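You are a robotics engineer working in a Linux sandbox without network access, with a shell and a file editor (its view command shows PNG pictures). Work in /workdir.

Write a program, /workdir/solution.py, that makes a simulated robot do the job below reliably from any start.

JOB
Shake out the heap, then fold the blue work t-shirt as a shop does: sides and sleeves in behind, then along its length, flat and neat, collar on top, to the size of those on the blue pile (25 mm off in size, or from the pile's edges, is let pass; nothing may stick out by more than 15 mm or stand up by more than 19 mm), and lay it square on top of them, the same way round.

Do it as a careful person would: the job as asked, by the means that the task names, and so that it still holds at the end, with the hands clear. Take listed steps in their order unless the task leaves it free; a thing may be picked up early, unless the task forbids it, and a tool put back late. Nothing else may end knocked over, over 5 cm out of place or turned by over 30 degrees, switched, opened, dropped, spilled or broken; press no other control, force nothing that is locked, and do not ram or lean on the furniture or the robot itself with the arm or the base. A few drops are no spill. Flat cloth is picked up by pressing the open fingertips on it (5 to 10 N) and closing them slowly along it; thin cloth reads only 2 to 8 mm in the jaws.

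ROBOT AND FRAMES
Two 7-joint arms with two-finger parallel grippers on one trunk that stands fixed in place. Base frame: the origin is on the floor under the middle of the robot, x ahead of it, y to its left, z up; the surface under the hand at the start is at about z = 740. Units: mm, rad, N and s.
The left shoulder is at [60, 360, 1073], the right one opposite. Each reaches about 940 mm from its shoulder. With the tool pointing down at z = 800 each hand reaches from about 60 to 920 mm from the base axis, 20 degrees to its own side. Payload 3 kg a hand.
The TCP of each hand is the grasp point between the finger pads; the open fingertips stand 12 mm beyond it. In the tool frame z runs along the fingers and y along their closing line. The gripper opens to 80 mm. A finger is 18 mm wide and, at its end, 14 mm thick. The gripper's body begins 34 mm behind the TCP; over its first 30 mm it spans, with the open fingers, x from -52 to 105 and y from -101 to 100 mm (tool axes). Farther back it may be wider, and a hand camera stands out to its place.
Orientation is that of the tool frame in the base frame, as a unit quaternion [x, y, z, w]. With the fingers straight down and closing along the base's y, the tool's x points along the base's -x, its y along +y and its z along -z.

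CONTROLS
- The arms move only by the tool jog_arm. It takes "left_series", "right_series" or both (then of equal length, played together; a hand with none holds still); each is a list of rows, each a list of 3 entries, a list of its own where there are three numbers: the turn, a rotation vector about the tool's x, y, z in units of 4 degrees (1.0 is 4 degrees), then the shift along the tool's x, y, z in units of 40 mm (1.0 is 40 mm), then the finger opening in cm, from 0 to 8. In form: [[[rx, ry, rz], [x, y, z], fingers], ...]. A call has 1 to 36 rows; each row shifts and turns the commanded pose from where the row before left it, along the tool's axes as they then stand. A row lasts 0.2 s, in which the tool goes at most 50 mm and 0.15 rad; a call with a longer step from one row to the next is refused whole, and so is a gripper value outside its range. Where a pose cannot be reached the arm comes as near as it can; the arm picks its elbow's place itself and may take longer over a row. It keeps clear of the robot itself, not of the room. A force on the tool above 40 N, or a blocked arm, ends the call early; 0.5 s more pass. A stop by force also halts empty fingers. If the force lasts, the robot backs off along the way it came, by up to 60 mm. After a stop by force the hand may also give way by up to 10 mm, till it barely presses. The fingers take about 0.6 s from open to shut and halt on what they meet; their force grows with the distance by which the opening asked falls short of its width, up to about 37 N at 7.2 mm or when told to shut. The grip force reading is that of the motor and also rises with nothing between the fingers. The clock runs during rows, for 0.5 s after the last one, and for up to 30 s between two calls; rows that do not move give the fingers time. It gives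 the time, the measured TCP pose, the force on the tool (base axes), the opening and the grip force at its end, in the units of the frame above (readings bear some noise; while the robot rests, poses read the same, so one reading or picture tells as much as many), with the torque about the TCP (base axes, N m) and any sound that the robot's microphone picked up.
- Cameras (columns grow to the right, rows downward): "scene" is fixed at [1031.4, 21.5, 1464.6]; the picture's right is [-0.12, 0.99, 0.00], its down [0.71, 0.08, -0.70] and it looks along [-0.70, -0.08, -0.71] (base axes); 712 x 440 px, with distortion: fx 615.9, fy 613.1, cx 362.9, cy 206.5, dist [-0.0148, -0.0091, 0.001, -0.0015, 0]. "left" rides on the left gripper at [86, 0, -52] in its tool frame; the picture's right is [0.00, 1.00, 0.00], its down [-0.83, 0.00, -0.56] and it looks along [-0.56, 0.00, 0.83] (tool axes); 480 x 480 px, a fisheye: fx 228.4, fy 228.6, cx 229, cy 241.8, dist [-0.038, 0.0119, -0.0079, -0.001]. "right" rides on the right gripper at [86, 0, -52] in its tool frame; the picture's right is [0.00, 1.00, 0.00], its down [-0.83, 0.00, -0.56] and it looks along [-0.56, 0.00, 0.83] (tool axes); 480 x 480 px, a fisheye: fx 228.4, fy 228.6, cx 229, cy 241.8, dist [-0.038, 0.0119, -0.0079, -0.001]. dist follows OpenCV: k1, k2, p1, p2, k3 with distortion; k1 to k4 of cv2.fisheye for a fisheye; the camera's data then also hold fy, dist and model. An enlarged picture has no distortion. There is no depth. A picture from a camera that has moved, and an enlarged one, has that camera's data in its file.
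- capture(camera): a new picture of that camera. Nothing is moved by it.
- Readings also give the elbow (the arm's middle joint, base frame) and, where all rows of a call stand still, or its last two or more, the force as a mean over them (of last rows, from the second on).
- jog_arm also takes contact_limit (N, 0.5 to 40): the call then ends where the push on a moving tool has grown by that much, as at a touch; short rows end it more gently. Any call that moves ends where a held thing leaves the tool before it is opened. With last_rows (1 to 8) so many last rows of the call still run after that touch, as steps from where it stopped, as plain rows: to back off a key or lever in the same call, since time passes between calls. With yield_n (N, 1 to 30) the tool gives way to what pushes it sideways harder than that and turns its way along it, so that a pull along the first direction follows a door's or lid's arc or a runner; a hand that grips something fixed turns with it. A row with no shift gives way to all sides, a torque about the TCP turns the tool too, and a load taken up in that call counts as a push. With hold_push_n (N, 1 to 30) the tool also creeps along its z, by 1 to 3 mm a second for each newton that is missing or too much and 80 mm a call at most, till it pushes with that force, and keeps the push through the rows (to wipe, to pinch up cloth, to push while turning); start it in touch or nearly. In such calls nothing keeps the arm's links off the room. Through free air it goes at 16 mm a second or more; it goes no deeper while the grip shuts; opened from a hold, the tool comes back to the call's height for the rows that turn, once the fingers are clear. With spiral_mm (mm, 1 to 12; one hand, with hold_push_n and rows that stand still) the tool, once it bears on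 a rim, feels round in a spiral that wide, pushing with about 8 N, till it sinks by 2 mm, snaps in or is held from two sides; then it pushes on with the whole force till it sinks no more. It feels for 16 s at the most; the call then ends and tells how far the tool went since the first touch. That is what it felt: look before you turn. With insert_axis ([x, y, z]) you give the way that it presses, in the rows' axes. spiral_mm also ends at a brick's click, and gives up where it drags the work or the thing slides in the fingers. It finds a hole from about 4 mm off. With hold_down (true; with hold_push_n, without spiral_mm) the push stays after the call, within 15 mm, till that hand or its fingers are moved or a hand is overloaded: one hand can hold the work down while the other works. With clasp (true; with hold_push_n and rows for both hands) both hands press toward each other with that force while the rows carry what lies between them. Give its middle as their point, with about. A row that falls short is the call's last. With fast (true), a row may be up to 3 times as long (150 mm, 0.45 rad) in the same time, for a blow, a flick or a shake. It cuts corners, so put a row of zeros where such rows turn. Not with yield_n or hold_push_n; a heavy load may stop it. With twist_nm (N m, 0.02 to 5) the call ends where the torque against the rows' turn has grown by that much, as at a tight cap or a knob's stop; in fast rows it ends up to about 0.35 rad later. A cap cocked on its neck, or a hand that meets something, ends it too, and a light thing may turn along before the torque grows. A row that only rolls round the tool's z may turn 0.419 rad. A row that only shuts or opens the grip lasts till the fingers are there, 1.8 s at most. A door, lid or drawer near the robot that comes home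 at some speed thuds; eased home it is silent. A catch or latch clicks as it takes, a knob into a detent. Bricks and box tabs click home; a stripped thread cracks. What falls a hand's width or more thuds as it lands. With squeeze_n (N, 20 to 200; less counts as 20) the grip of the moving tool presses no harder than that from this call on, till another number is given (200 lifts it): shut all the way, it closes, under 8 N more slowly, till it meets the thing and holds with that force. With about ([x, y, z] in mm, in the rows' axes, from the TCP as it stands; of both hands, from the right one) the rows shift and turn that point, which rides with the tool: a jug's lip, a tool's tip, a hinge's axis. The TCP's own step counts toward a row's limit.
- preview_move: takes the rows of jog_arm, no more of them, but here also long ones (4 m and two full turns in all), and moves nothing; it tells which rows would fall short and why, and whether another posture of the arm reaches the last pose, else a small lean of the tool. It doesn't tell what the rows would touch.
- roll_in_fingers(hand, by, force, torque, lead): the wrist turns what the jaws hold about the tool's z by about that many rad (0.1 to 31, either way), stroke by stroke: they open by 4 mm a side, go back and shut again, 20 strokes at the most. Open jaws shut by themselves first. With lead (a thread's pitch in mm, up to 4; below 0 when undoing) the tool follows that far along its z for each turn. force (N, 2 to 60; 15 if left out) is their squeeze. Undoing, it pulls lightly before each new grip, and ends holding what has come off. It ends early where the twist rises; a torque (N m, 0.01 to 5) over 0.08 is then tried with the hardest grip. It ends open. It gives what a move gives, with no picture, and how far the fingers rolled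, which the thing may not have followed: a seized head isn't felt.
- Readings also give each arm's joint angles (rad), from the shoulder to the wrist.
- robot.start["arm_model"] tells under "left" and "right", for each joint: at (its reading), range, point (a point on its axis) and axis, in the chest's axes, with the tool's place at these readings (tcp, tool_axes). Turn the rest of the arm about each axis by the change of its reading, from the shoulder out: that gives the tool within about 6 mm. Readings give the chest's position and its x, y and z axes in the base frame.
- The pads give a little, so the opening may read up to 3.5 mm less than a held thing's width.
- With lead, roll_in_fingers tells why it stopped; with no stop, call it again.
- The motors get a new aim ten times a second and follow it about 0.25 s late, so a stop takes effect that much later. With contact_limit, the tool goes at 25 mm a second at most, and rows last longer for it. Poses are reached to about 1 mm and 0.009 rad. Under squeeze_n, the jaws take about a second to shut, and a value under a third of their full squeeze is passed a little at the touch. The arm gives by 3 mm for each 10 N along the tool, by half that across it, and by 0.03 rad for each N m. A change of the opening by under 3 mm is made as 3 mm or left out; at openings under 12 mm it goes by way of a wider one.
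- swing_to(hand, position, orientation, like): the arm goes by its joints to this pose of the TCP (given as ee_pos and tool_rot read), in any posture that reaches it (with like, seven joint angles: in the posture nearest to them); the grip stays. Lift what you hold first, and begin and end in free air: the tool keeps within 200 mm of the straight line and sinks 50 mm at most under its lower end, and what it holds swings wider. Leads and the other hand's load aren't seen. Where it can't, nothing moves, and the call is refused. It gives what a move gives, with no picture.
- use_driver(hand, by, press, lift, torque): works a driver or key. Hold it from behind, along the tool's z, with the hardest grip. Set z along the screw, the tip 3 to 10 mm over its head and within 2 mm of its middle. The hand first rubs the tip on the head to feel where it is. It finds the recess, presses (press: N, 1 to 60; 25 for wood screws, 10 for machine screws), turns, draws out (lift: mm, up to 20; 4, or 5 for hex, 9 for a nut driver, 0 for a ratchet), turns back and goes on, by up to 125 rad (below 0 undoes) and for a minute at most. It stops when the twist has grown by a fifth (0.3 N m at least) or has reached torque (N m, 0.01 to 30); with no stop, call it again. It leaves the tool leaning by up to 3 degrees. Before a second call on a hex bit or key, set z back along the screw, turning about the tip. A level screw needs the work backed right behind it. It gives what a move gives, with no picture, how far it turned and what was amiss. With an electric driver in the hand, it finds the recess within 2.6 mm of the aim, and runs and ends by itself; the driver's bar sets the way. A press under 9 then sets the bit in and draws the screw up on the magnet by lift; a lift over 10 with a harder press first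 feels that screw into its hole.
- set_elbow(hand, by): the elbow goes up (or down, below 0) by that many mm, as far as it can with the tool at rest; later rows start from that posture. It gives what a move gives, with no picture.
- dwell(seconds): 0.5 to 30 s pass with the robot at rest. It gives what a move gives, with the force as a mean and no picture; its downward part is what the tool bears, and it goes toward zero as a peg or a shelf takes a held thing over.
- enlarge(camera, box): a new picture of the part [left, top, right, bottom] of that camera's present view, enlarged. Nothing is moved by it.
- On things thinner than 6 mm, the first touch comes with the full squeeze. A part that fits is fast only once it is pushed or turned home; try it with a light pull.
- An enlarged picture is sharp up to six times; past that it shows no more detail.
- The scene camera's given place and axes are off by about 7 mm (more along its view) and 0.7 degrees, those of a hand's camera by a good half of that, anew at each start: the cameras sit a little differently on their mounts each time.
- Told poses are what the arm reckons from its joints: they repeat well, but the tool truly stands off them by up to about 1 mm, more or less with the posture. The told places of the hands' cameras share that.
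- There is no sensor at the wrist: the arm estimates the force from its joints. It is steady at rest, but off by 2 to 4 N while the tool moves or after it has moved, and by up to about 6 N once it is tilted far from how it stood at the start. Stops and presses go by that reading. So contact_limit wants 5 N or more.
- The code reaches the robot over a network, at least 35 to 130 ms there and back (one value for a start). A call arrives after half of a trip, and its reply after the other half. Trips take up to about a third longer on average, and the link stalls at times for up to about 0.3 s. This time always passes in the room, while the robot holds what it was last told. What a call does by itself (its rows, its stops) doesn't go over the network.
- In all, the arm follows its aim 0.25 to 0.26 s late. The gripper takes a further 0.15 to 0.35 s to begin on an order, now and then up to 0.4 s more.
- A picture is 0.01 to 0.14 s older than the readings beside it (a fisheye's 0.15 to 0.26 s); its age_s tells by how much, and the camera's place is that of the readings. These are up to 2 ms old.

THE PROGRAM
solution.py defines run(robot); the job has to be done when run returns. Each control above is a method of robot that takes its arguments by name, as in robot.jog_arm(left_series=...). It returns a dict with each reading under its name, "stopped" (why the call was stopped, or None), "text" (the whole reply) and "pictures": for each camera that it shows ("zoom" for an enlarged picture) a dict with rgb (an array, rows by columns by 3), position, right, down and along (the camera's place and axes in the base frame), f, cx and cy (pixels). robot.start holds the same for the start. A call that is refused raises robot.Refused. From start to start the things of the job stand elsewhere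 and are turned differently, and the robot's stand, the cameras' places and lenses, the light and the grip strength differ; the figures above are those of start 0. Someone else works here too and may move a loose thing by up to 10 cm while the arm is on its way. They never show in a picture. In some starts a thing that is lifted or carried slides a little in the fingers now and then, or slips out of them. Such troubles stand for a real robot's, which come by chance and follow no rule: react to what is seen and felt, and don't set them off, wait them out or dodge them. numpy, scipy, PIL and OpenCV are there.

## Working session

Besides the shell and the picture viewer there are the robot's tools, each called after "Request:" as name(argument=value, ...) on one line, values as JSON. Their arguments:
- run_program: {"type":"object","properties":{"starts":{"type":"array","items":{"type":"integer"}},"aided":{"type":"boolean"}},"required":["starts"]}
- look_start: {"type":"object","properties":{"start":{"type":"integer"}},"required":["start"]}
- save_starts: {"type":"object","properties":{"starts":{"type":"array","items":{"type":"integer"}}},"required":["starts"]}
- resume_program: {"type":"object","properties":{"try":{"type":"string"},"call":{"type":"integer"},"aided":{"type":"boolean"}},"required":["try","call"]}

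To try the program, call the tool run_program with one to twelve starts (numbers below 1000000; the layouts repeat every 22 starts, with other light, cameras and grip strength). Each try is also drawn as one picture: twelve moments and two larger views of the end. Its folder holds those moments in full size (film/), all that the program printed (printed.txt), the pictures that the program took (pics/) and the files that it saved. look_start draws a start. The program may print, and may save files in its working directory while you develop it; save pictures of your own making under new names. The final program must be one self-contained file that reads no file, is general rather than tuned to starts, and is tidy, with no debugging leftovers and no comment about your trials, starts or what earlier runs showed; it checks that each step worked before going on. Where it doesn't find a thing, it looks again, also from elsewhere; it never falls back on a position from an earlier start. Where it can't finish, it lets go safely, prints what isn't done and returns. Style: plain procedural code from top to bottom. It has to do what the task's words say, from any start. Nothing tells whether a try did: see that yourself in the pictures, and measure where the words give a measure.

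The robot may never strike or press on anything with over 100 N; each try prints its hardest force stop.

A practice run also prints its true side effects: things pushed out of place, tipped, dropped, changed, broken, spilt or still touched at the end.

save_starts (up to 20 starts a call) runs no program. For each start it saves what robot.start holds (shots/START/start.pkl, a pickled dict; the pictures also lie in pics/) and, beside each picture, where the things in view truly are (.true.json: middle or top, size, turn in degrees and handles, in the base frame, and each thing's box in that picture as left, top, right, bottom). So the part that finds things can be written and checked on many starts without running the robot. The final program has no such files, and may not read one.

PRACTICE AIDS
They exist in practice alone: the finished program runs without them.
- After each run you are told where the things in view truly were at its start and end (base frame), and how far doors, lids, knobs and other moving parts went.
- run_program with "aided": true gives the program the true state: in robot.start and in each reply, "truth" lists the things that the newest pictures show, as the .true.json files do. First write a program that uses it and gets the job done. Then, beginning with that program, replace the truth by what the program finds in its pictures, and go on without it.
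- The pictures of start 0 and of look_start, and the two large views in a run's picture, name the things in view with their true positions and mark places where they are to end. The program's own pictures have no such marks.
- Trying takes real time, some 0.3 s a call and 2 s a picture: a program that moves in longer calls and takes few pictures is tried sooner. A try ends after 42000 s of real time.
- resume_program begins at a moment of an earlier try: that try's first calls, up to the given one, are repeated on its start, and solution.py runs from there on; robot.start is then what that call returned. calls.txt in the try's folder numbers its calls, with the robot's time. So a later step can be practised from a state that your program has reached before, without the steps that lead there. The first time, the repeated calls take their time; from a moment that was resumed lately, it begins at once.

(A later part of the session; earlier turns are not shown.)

Request:
run_program(starts=[72,73,75,76,77,79,80,82,85,87])

```text
start 72: the program ran to its end; ended at 412 s after 199 calls; force stops 0; side effects: none; picture: runs/043_start72/film.png
truly, at the start (base frame, mm): blue work t-shirt middle [607.0, -18.0, 784.0], its own corners (two of the hem, then the upper outer ends) [[615.0, 77.0, 744.0], [624.0, -32.0, 742.0], [494.0, 84.0, 752.0], [678.0, 39.0, 741.0]], the middle of its top edge [556.0, -122.0, 744.0], 12% lying open
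truly, at the end (base frame, mm): blue work t-shirt middle [542.0, -799.0, 798.0], its own corners (two of the hem, then the upper outer ends) [[692.0, -768.0, 794.0], [688.0, -855.0, 797.0], [594.0, -755.0, 796.0], [566.0, -852.0, 800.0]], the middle of its top edge [712.0, -796.0, 790.0], 27% lying open; folded blue t-shirt middle [556.0, -797.0, 777.0], turned -89.0 degrees; folded blue t-shirt middle [573.0, -792.0, 757.0], turned -91.0 degrees; shirt board middle [562.0, -793.0, 744.0], turned -90.0 degrees

start 73: the program ran to its end; ended at 396 s after 200 calls; force stops 0; side effects: none; picture: runs/043_start73/film.png
truly, at the start (base frame, mm): blue work t-shirt middle [611.0, 59.0, 784.0], its own corners (two of the hem, then the upper outer ends) [[607.0, 154.0, 744.0], [630.0, 47.0, 742.0], [486.0, 144.0, 752.0], [674.0, 124.0, 741.0]], the middle of its top edge [574.0, -51.0, 744.0], 12% lying open
truly, at the end (base frame, mm): blue work t-shirt middle [562.0, -707.0, 798.0], its own corners (two of the hem, then the upper outer ends) [[717.0, -668.0, 792.0], [671.0, -810.0, 797.0], [602.0, -653.0, 797.0], [588.0, -760.0, 805.0]], the middle of its top edge [731.0, -714.0, 789.0], 28% lying open; folded blue t-shirt middle [572.0, -704.0, 777.0], turned -92.0 degrees; folded blue t-shirt middle [589.0, -704.0, 757.0], turned -95.0 degrees; shirt board middle [579.0, -700.0, 744.0], turned -94.0 degrees

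start 75: the program ran to its end; ended at 390 s after 196 calls; force stops 0; side effects: none; picture: runs/043_start75/film.png
truly, at the start (base frame, mm): blue work t-shirt middle [555.0, 3.0, 784.0], its own corners (two of the hem, then the upper outer ends) [[566.0, 97.0, 744.0], [571.0, -12.0, 742.0], [445.0, 108.0, 752.0], [628.0, 57.0, 741.0]], the middle of its top edge [501.0, -99.0, 744.0], 12% lying open
truly, at the end (base frame, mm): blue work t-shirt middle [542.0, -747.0, 798.0], its own corners (two of the hem, then the upper outer ends) [[674.0, -717.0, 803.0], [693.0, -784.0, 801.0], [594.0, -694.0, 797.0], [569.0, -811.0, 807.0]], the middle of its top edge [710.0, -728.0, 789.0], 27% lying open; folded blue t-shirt middle [567.0, -744.0, 777.0], turned -86.0 degrees; folded blue t-shirt middle [582.0, -735.0, 757.0], turned -88.0 degrees; shirt board middle [573.0, -740.0, 744.0], turned -87.0 degrees

start 76: the program ran to its end; ended at 388 s after 203 calls; force stops 0; side effects: none; picture: runs/043_start76/film.png
truly, at the start (base frame, mm): blue work t-shirt middle [624.0, 22.0, 784.0], its own corners (two of the hem, then the upper outer ends) [[612.0, 117.0, 744.0], [644.0, 12.0, 742.0], [493.0, 98.0, 752.0], [682.0, 93.0, 741.0]], the middle of its top edge [597.0, -90.0, 744.0], 12% lying open
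truly, at the end (base frame, mm): blue work t-shirt middle [560.0, -764.0, 799.0], its own corners (two of the hem, then the upper outer ends) [[700.0, -732.0, 802.0], [700.0, -798.0, 795.0], [613.0, -740.0, 792.0], [562.0, -829.0, 802.0]], the middle of its top edge [725.0, -740.0, 792.0], 27% lying open; folded blue t-shirt middle [578.0, -763.0, 777.0], turned -89.0 degrees; folded blue t-shirt middle [595.0, -758.0, 757.0], turned -91.0 degrees; shirt board middle [584.0, -759.0, 744.0], turned -90.0 degrees

start 77: the program ran to its end; ended at 375 s after 200 calls; force stops 0; side effects: none; picture: runs/043_start77/film.png
truly, at the start (base frame, mm): blue work t-shirt middle [519.0, -59.0, 784.0], its own corners (two of the hem, then the upper outer ends) [[538.0, 34.0, 744.0], [534.0, -75.0, 742.0], [418.0, 54.0, 752.0], [596.0, -10.0, 741.0]], the middle of its top edge [457.0, -157.0, 744.0], 12% lying open
truly, at the end (base frame, mm): blue work t-shirt middle [510.0, -793.0, 798.0], its own corners (two of the hem, then the upper outer ends) [[661.0, -736.0, 792.0], [660.0, -844.0, 797.0], [547.0, -744.0, 796.0], [528.0, -847.0, 800.0]], the middle of its top edge [679.0, -786.0, 789.0], 27% lying open; folded blue t-shirt middle [525.0, -795.0, 777.0], turned -87.0 degrees; folded blue t-shirt middle [540.0, -786.0, 757.0], turned -89.0 degrees; shirt board middle [531.0, -790.0, 744.0], turned -88.0 degrees

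start 79: the program ran to its end; ended at 730 s after 355 calls; force stops 0; side effects: none; picture: runs/043_start79/film.png
truly, at the start (base frame, mm): blue work t-shirt middle [493.0, 9.0, 784.0], its own corners (two of the hem, then the upper outer ends) [[479.0, 103.0, 744.0], [513.0, -1.0, 742.0], [360.0, 81.0, 752.0], [549.0, 81.0, 741.0]], the middle of its top edge [468.0, -104.0, 744.0], 12% lying open
truly, at the end (base frame, mm): blue work t-shirt middle [457.0, -723.0, 798.0], its own corners (two of the hem, then the upper outer ends) [[611.0, -649.0, 792.0], [593.0, -788.0, 802.0], [494.0, -705.0, 792.0], [487.0, -778.0, 808.0]], the middle of its top edge [617.0, -696.0, 789.0], 28% lying open; folded blue t-shirt middle [465.0, -714.0, 777.0], turned -86.0 degrees; folded blue t-shirt middle [480.0, -705.0, 757.0], turned -89.0 degrees; shirt board middle [471.0, -709.0, 744.0], turned -88.0 degrees
Setback: the left hand did not get to where it was sent

start 80: the program ran to its end; ended at 406 s after 195 calls; force stops 0; side effects: none; picture: runs/043_start80/film.png
truly, at the start (base frame, mm): blue work t-shirt middle [524.0, 99.0, 784.0], its own corners (two of the hem, then the upper outer ends) [[522.0, 194.0, 744.0], [542.0, 87.0, 742.0], [402.0, 188.0, 752.0], [589.0, 163.0, 741.0]], the middle of its top edge [484.0, -10.0, 744.0], 12% lying open
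truly, at the end (base frame, mm): blue work t-shirt middle [450.0, -675.0, 797.0], its own corners (two of the hem, then the upper outer ends) [[599.0, -612.0, 794.0], [612.0, -711.0, 797.0], [492.0, -624.0, 796.0], [466.0, -726.0, 800.0]], the middle of its top edge [618.0, -646.0, 794.0], 27% lying open; folded blue t-shirt middle [468.0, -668.0, 777.0], turned -84.0 degrees; folded blue t-shirt middle [482.0, -656.0, 757.0], turned -86.0 degrees; shirt board middle [474.0, -664.0, 744.0], turned -85.0 degrees

start 82: the program ran to its end; ended at 385 s after 201 calls; force stops 0; side effects: none; picture: runs/043_start82/film.png
truly, at the start (base frame, mm): blue work t-shirt middle [675.0, 2.0, 784.0], its own corners (two of the hem, then the upper outer ends) [[701.0, 94.0, 744.0], [689.0, -15.0, 742.0], [583.0, 123.0, 752.0], [756.0, 45.0, 741.0]], the middle of its top edge [606.0, -91.0, 744.0], 12% lying open
truly, at the end (base frame, mm): blue work t-shirt middle [610.0, -691.0, 798.0], its own corners (two of the hem, then the upper outer ends) [[765.0, -665.0, 793.0], [740.0, -787.0, 797.0], [650.0, -702.0, 792.0], [628.0, -747.0, 801.0]], the middle of its top edge [778.0, -708.0, 791.0], 28% lying open; folded blue t-shirt middle [616.0, -692.0, 777.0], turned -96.0 degrees; folded blue t-shirt middle [633.0, -694.0, 757.0], turned -99.0 degrees; shirt board middle [623.0, -689.0, 744.0], turned -98.0 degrees

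start 85: the program ran to its end; ended at 396 s after 199 calls; force stops 0; side effects: none; picture: runs/043_start85/film.png
truly, at the start (base frame, mm): blue work t-shirt middle [543.0, -6.0, 784.0], its own corners (two of the hem, then the upper outer ends) [[504.0, 81.0, 744.0], [565.0, -9.0, 742.0], [396.0, 27.0, 752.0], [578.0, 80.0, 741.0]], the middle of its top edge [551.0, -121.0, 744.0], 12% lying open
truly, at the end (base frame, mm): blue work t-shirt middle [448.0, -852.0, 798.0], its own corners (two of the hem, then the upper outer ends) [[608.0, -822.0, 795.0], [569.0, -956.0, 797.0], [475.0, -832.0, 792.0], [456.0, -902.0, 806.0]], the middle of its top edge [615.0, -857.0, 796.0], 27% lying open; folded blue t-shirt middle [464.0, -849.0, 777.0], turned -95.0 degrees; folded blue t-shirt middle [481.0, -852.0, 757.0], turned -98.0 degrees; shirt board middle [471.0, -846.0, 744.0], turned -96.0 degrees

start 87: the program ran to its end; ended at 391 s after 201 calls; force stops 0; side effects: none; picture: runs/043_start87/film.png
truly, at the start (base frame, mm): blue work t-shirt middle [605.0, 17.0, 784.0], its own corners (two of the hem, then the upper outer ends) [[609.0, 112.0, 745.0], [623.0, 3.0, 742.0], [488.0, 112.0, 752.0], [674.0, 77.0, 741.0]], the middle of its top edge [560.0, -90.0, 744.0], 12% lying open
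truly, at the end (base frame, mm): blue work t-shirt middle [559.0, -706.0, 797.0], its own corners (two of the hem, then the upper outer ends) [[723.0, -708.0, 792.0], [701.0, -799.0, 795.0], [610.0, -668.0, 798.0], [566.0, -767.0, 801.0]], the middle of its top edge [727.0, -740.0, 789.0], 28% lying open; folded blue t-shirt middle [569.0, -710.0, 777.0], turned -99.0 degrees; folded blue t-shirt middle [585.0, -710.0, 757.0], turned -101.0 degrees; shirt board middle [576.0, -707.0, 744.0], turned -100.0 degrees
```

```bash
cd /workdir && cp solution.py old/solution043.py && cat judge.py && python3 judge.py 043 72,556,-797,-89 73,572,-704,-92 75,567,-744,-86 76,578,-763,-89 77,525,-795,-87 79,465,-714,-86 80,468,-668,-84 82,616,-692,-96 85,464,-849,-95 87,569,-710,-99
```

```text
import sys,glob,json,re
exec(open('solution.py').read())
def load(f):
    p=json.load(open(f)); p['rgb']=cv2.imread(f[:-5]+'.png')[...,::-1].copy(); p['position']=np.array(p['position']); return p
tiles=[]
for a in sys.argv[2:]:
    s,x,y,t=a.split(','); d=f'runs/{sys.argv[1]}_start{s}'
    P=[load(f) for f in sorted(glob.glob(d+'/pics/*_right.json'),key=lambda f:int(f.split('/')[-1].split('_')[0]))]
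    c,yaw=vec(float(x),float(y)),float(t)+90
    g=np.moveaxis(np.mgrid[215:-215:-1.0,185:-185:-1.0],0,-1)
    im=np.clip(sample(P[-1],at_height(c+turned(g,yaw),58))[0][...,::-1]*1.3,0,255).astype('u1').copy()
    for m,col in ((0,(255,255,255)),(25,(0,0,255)),(-25,(0,0,255))): cv2.rectangle(im,(45-m,40-m),(325+m,390+m),col,1)
    cv2.putText(im,s,(3,13),0,0.5,(0,0,0),2)
    # the last and the first (bare) run of six low views
    low=[i for i,p in enumerate(P) if p['position'][2]<1085]
    runs=[i for i in low if all(i+k in low for k in range(6)) and all(np.linalg.norm((P[i+k]['position']-P[i+1]['position'])[:2])<190 for k in range(6)) and P[i]['position'][1]>P[i+1]['position'][1]+50>P[i+2]['position'][1]+100 and P[i+3]['position'][0]>P[i+2]['position'][0]+90]
    out=[]
    for i in (runs[0],runs[-1]):
        Q=iter(P[i:i+6]); look=lambda *a,**k:{"right":next(Q)}
        state['pile_bound']=500
        if i==runs[0]:
            B=P[i-1]; state['pile_bound']=B['position'][1]+215
            cc,yy,size=pile_in(B,B['position'][:2],PILE_TOP)
        out.append(scan_pile(cc,yy))
    (bh,bo,bp),(h,o,pr)=out
    box=lambda o:np.r_[ON_PILE[o].min(0),ON_PILE[o].max(0)]
    state['pile_bound']=0; end=pile_in(P[-1],c,PILE_TOP+20)
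    med=np.median(h[INNER])
    print(s,'size',np.round(end[2]),'pile',np.round(size),'turn',round(end[1]-yaw,1),'edges-vs-bare',box(o)-box(bo),'standup',h[INNER].max()-med,'thick',med-np.median(bh[INNER])-6,'print shift',np.round(ON_PILE[pr].mean(0)-ON_PILE[bp].mean(0)))
    hm=cv2.applyColorMap(np.clip((h-med+20)/45*255,0,255).astype('u1'),cv2.COLORMAP_JET); hm[~o]//=4
    tiles.append(np.vstack([im,cv2.resize(hm[8:-8,8:-8],(370,215))]))
while len(tiles)%5: tiles.append(0*tiles[0])
cv2.imwrite('m.png',np.vstack([np.hstack(tiles[i:i+5]) for i in range(0,len(tiles),5)]))
72 size [339. 279.] pile [347. 276.] turn 0.9 edges-vs-bare [ 6. -2. -4.  6.] standup 10.0 thick 18.0 print shift [ 1. 18.]
73 size [339. 278.] pile [347. 276.] turn 1.1 edges-vs-bare [10. -2.  0.  0.] standup 6.0 thick 20.0 print shift [ 4. 13.]
75 size [329. 268.] pile [339. 268.] turn 0.1 edges-vs-bare [  0.   0. -14.   2.] standup 6.0 thick 18.0 print shift [-10.  19.]
76 size [327. 270.] pile [338. 268.] turn -1.6 edges-vs-bare [ 6.  0. -4.  8.] standup 8.0 thick 22.0 print shift [-3. 35.]
77 size [344. 278.] pile [351. 279.] turn -0.2 edges-vs-bare [ 8.  6. -6.  8.] standup 10.0 thick 20.0 print shift [ 2. 23.]
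79 size [337. 287.] pile [343. 274.] turn 0.7 edges-vs-bare [ 14. -10.   8.   2.] standup 8.0 thick 18.0 print shift [11. 31.]
80 size [338. 278.] pile [345. 275.] turn 1.1 edges-vs-bare [  2.  -8. -14.  -2.] standup 6.0 thick 20.0 print shift [-5. 16.]
82 size [346. 284.] pile [352. 280.] turn -1.2 edges-vs-bare [10.  2.  0.  6.] standup 6.0 thick 20.0 print shift [ 6. 21.]
85 size [341. 287.] pile [349. 278.] turn -0.0 edges-vs-bare [ 6. -4. -6.  6.] standup 10.0 thick 20.0 print shift [-1. 25.]
87 size [338. 282.] pile [348. 277.] turn -2.2 edges-vs-bare [10.  0.  2. 16.] standup 8.0 thick 18.0 print shift [ 3. 21.]
```

```bash
cd /workdir && wc solution.py && ls runs | grep 043 && ls runs/043_start79 && cat runs/043_start79/printed.txt
```

```text
 1130  7448 55613 solution.py
043_start72
043_start73
043_start75
043_start76
043_start77
043_start79
043_start80
043_start82
043_start85
043_start87
calls.txt
film
film.png
pics
printed.txt
solution.py
Setback: the left hand did not get to where it was sent
```

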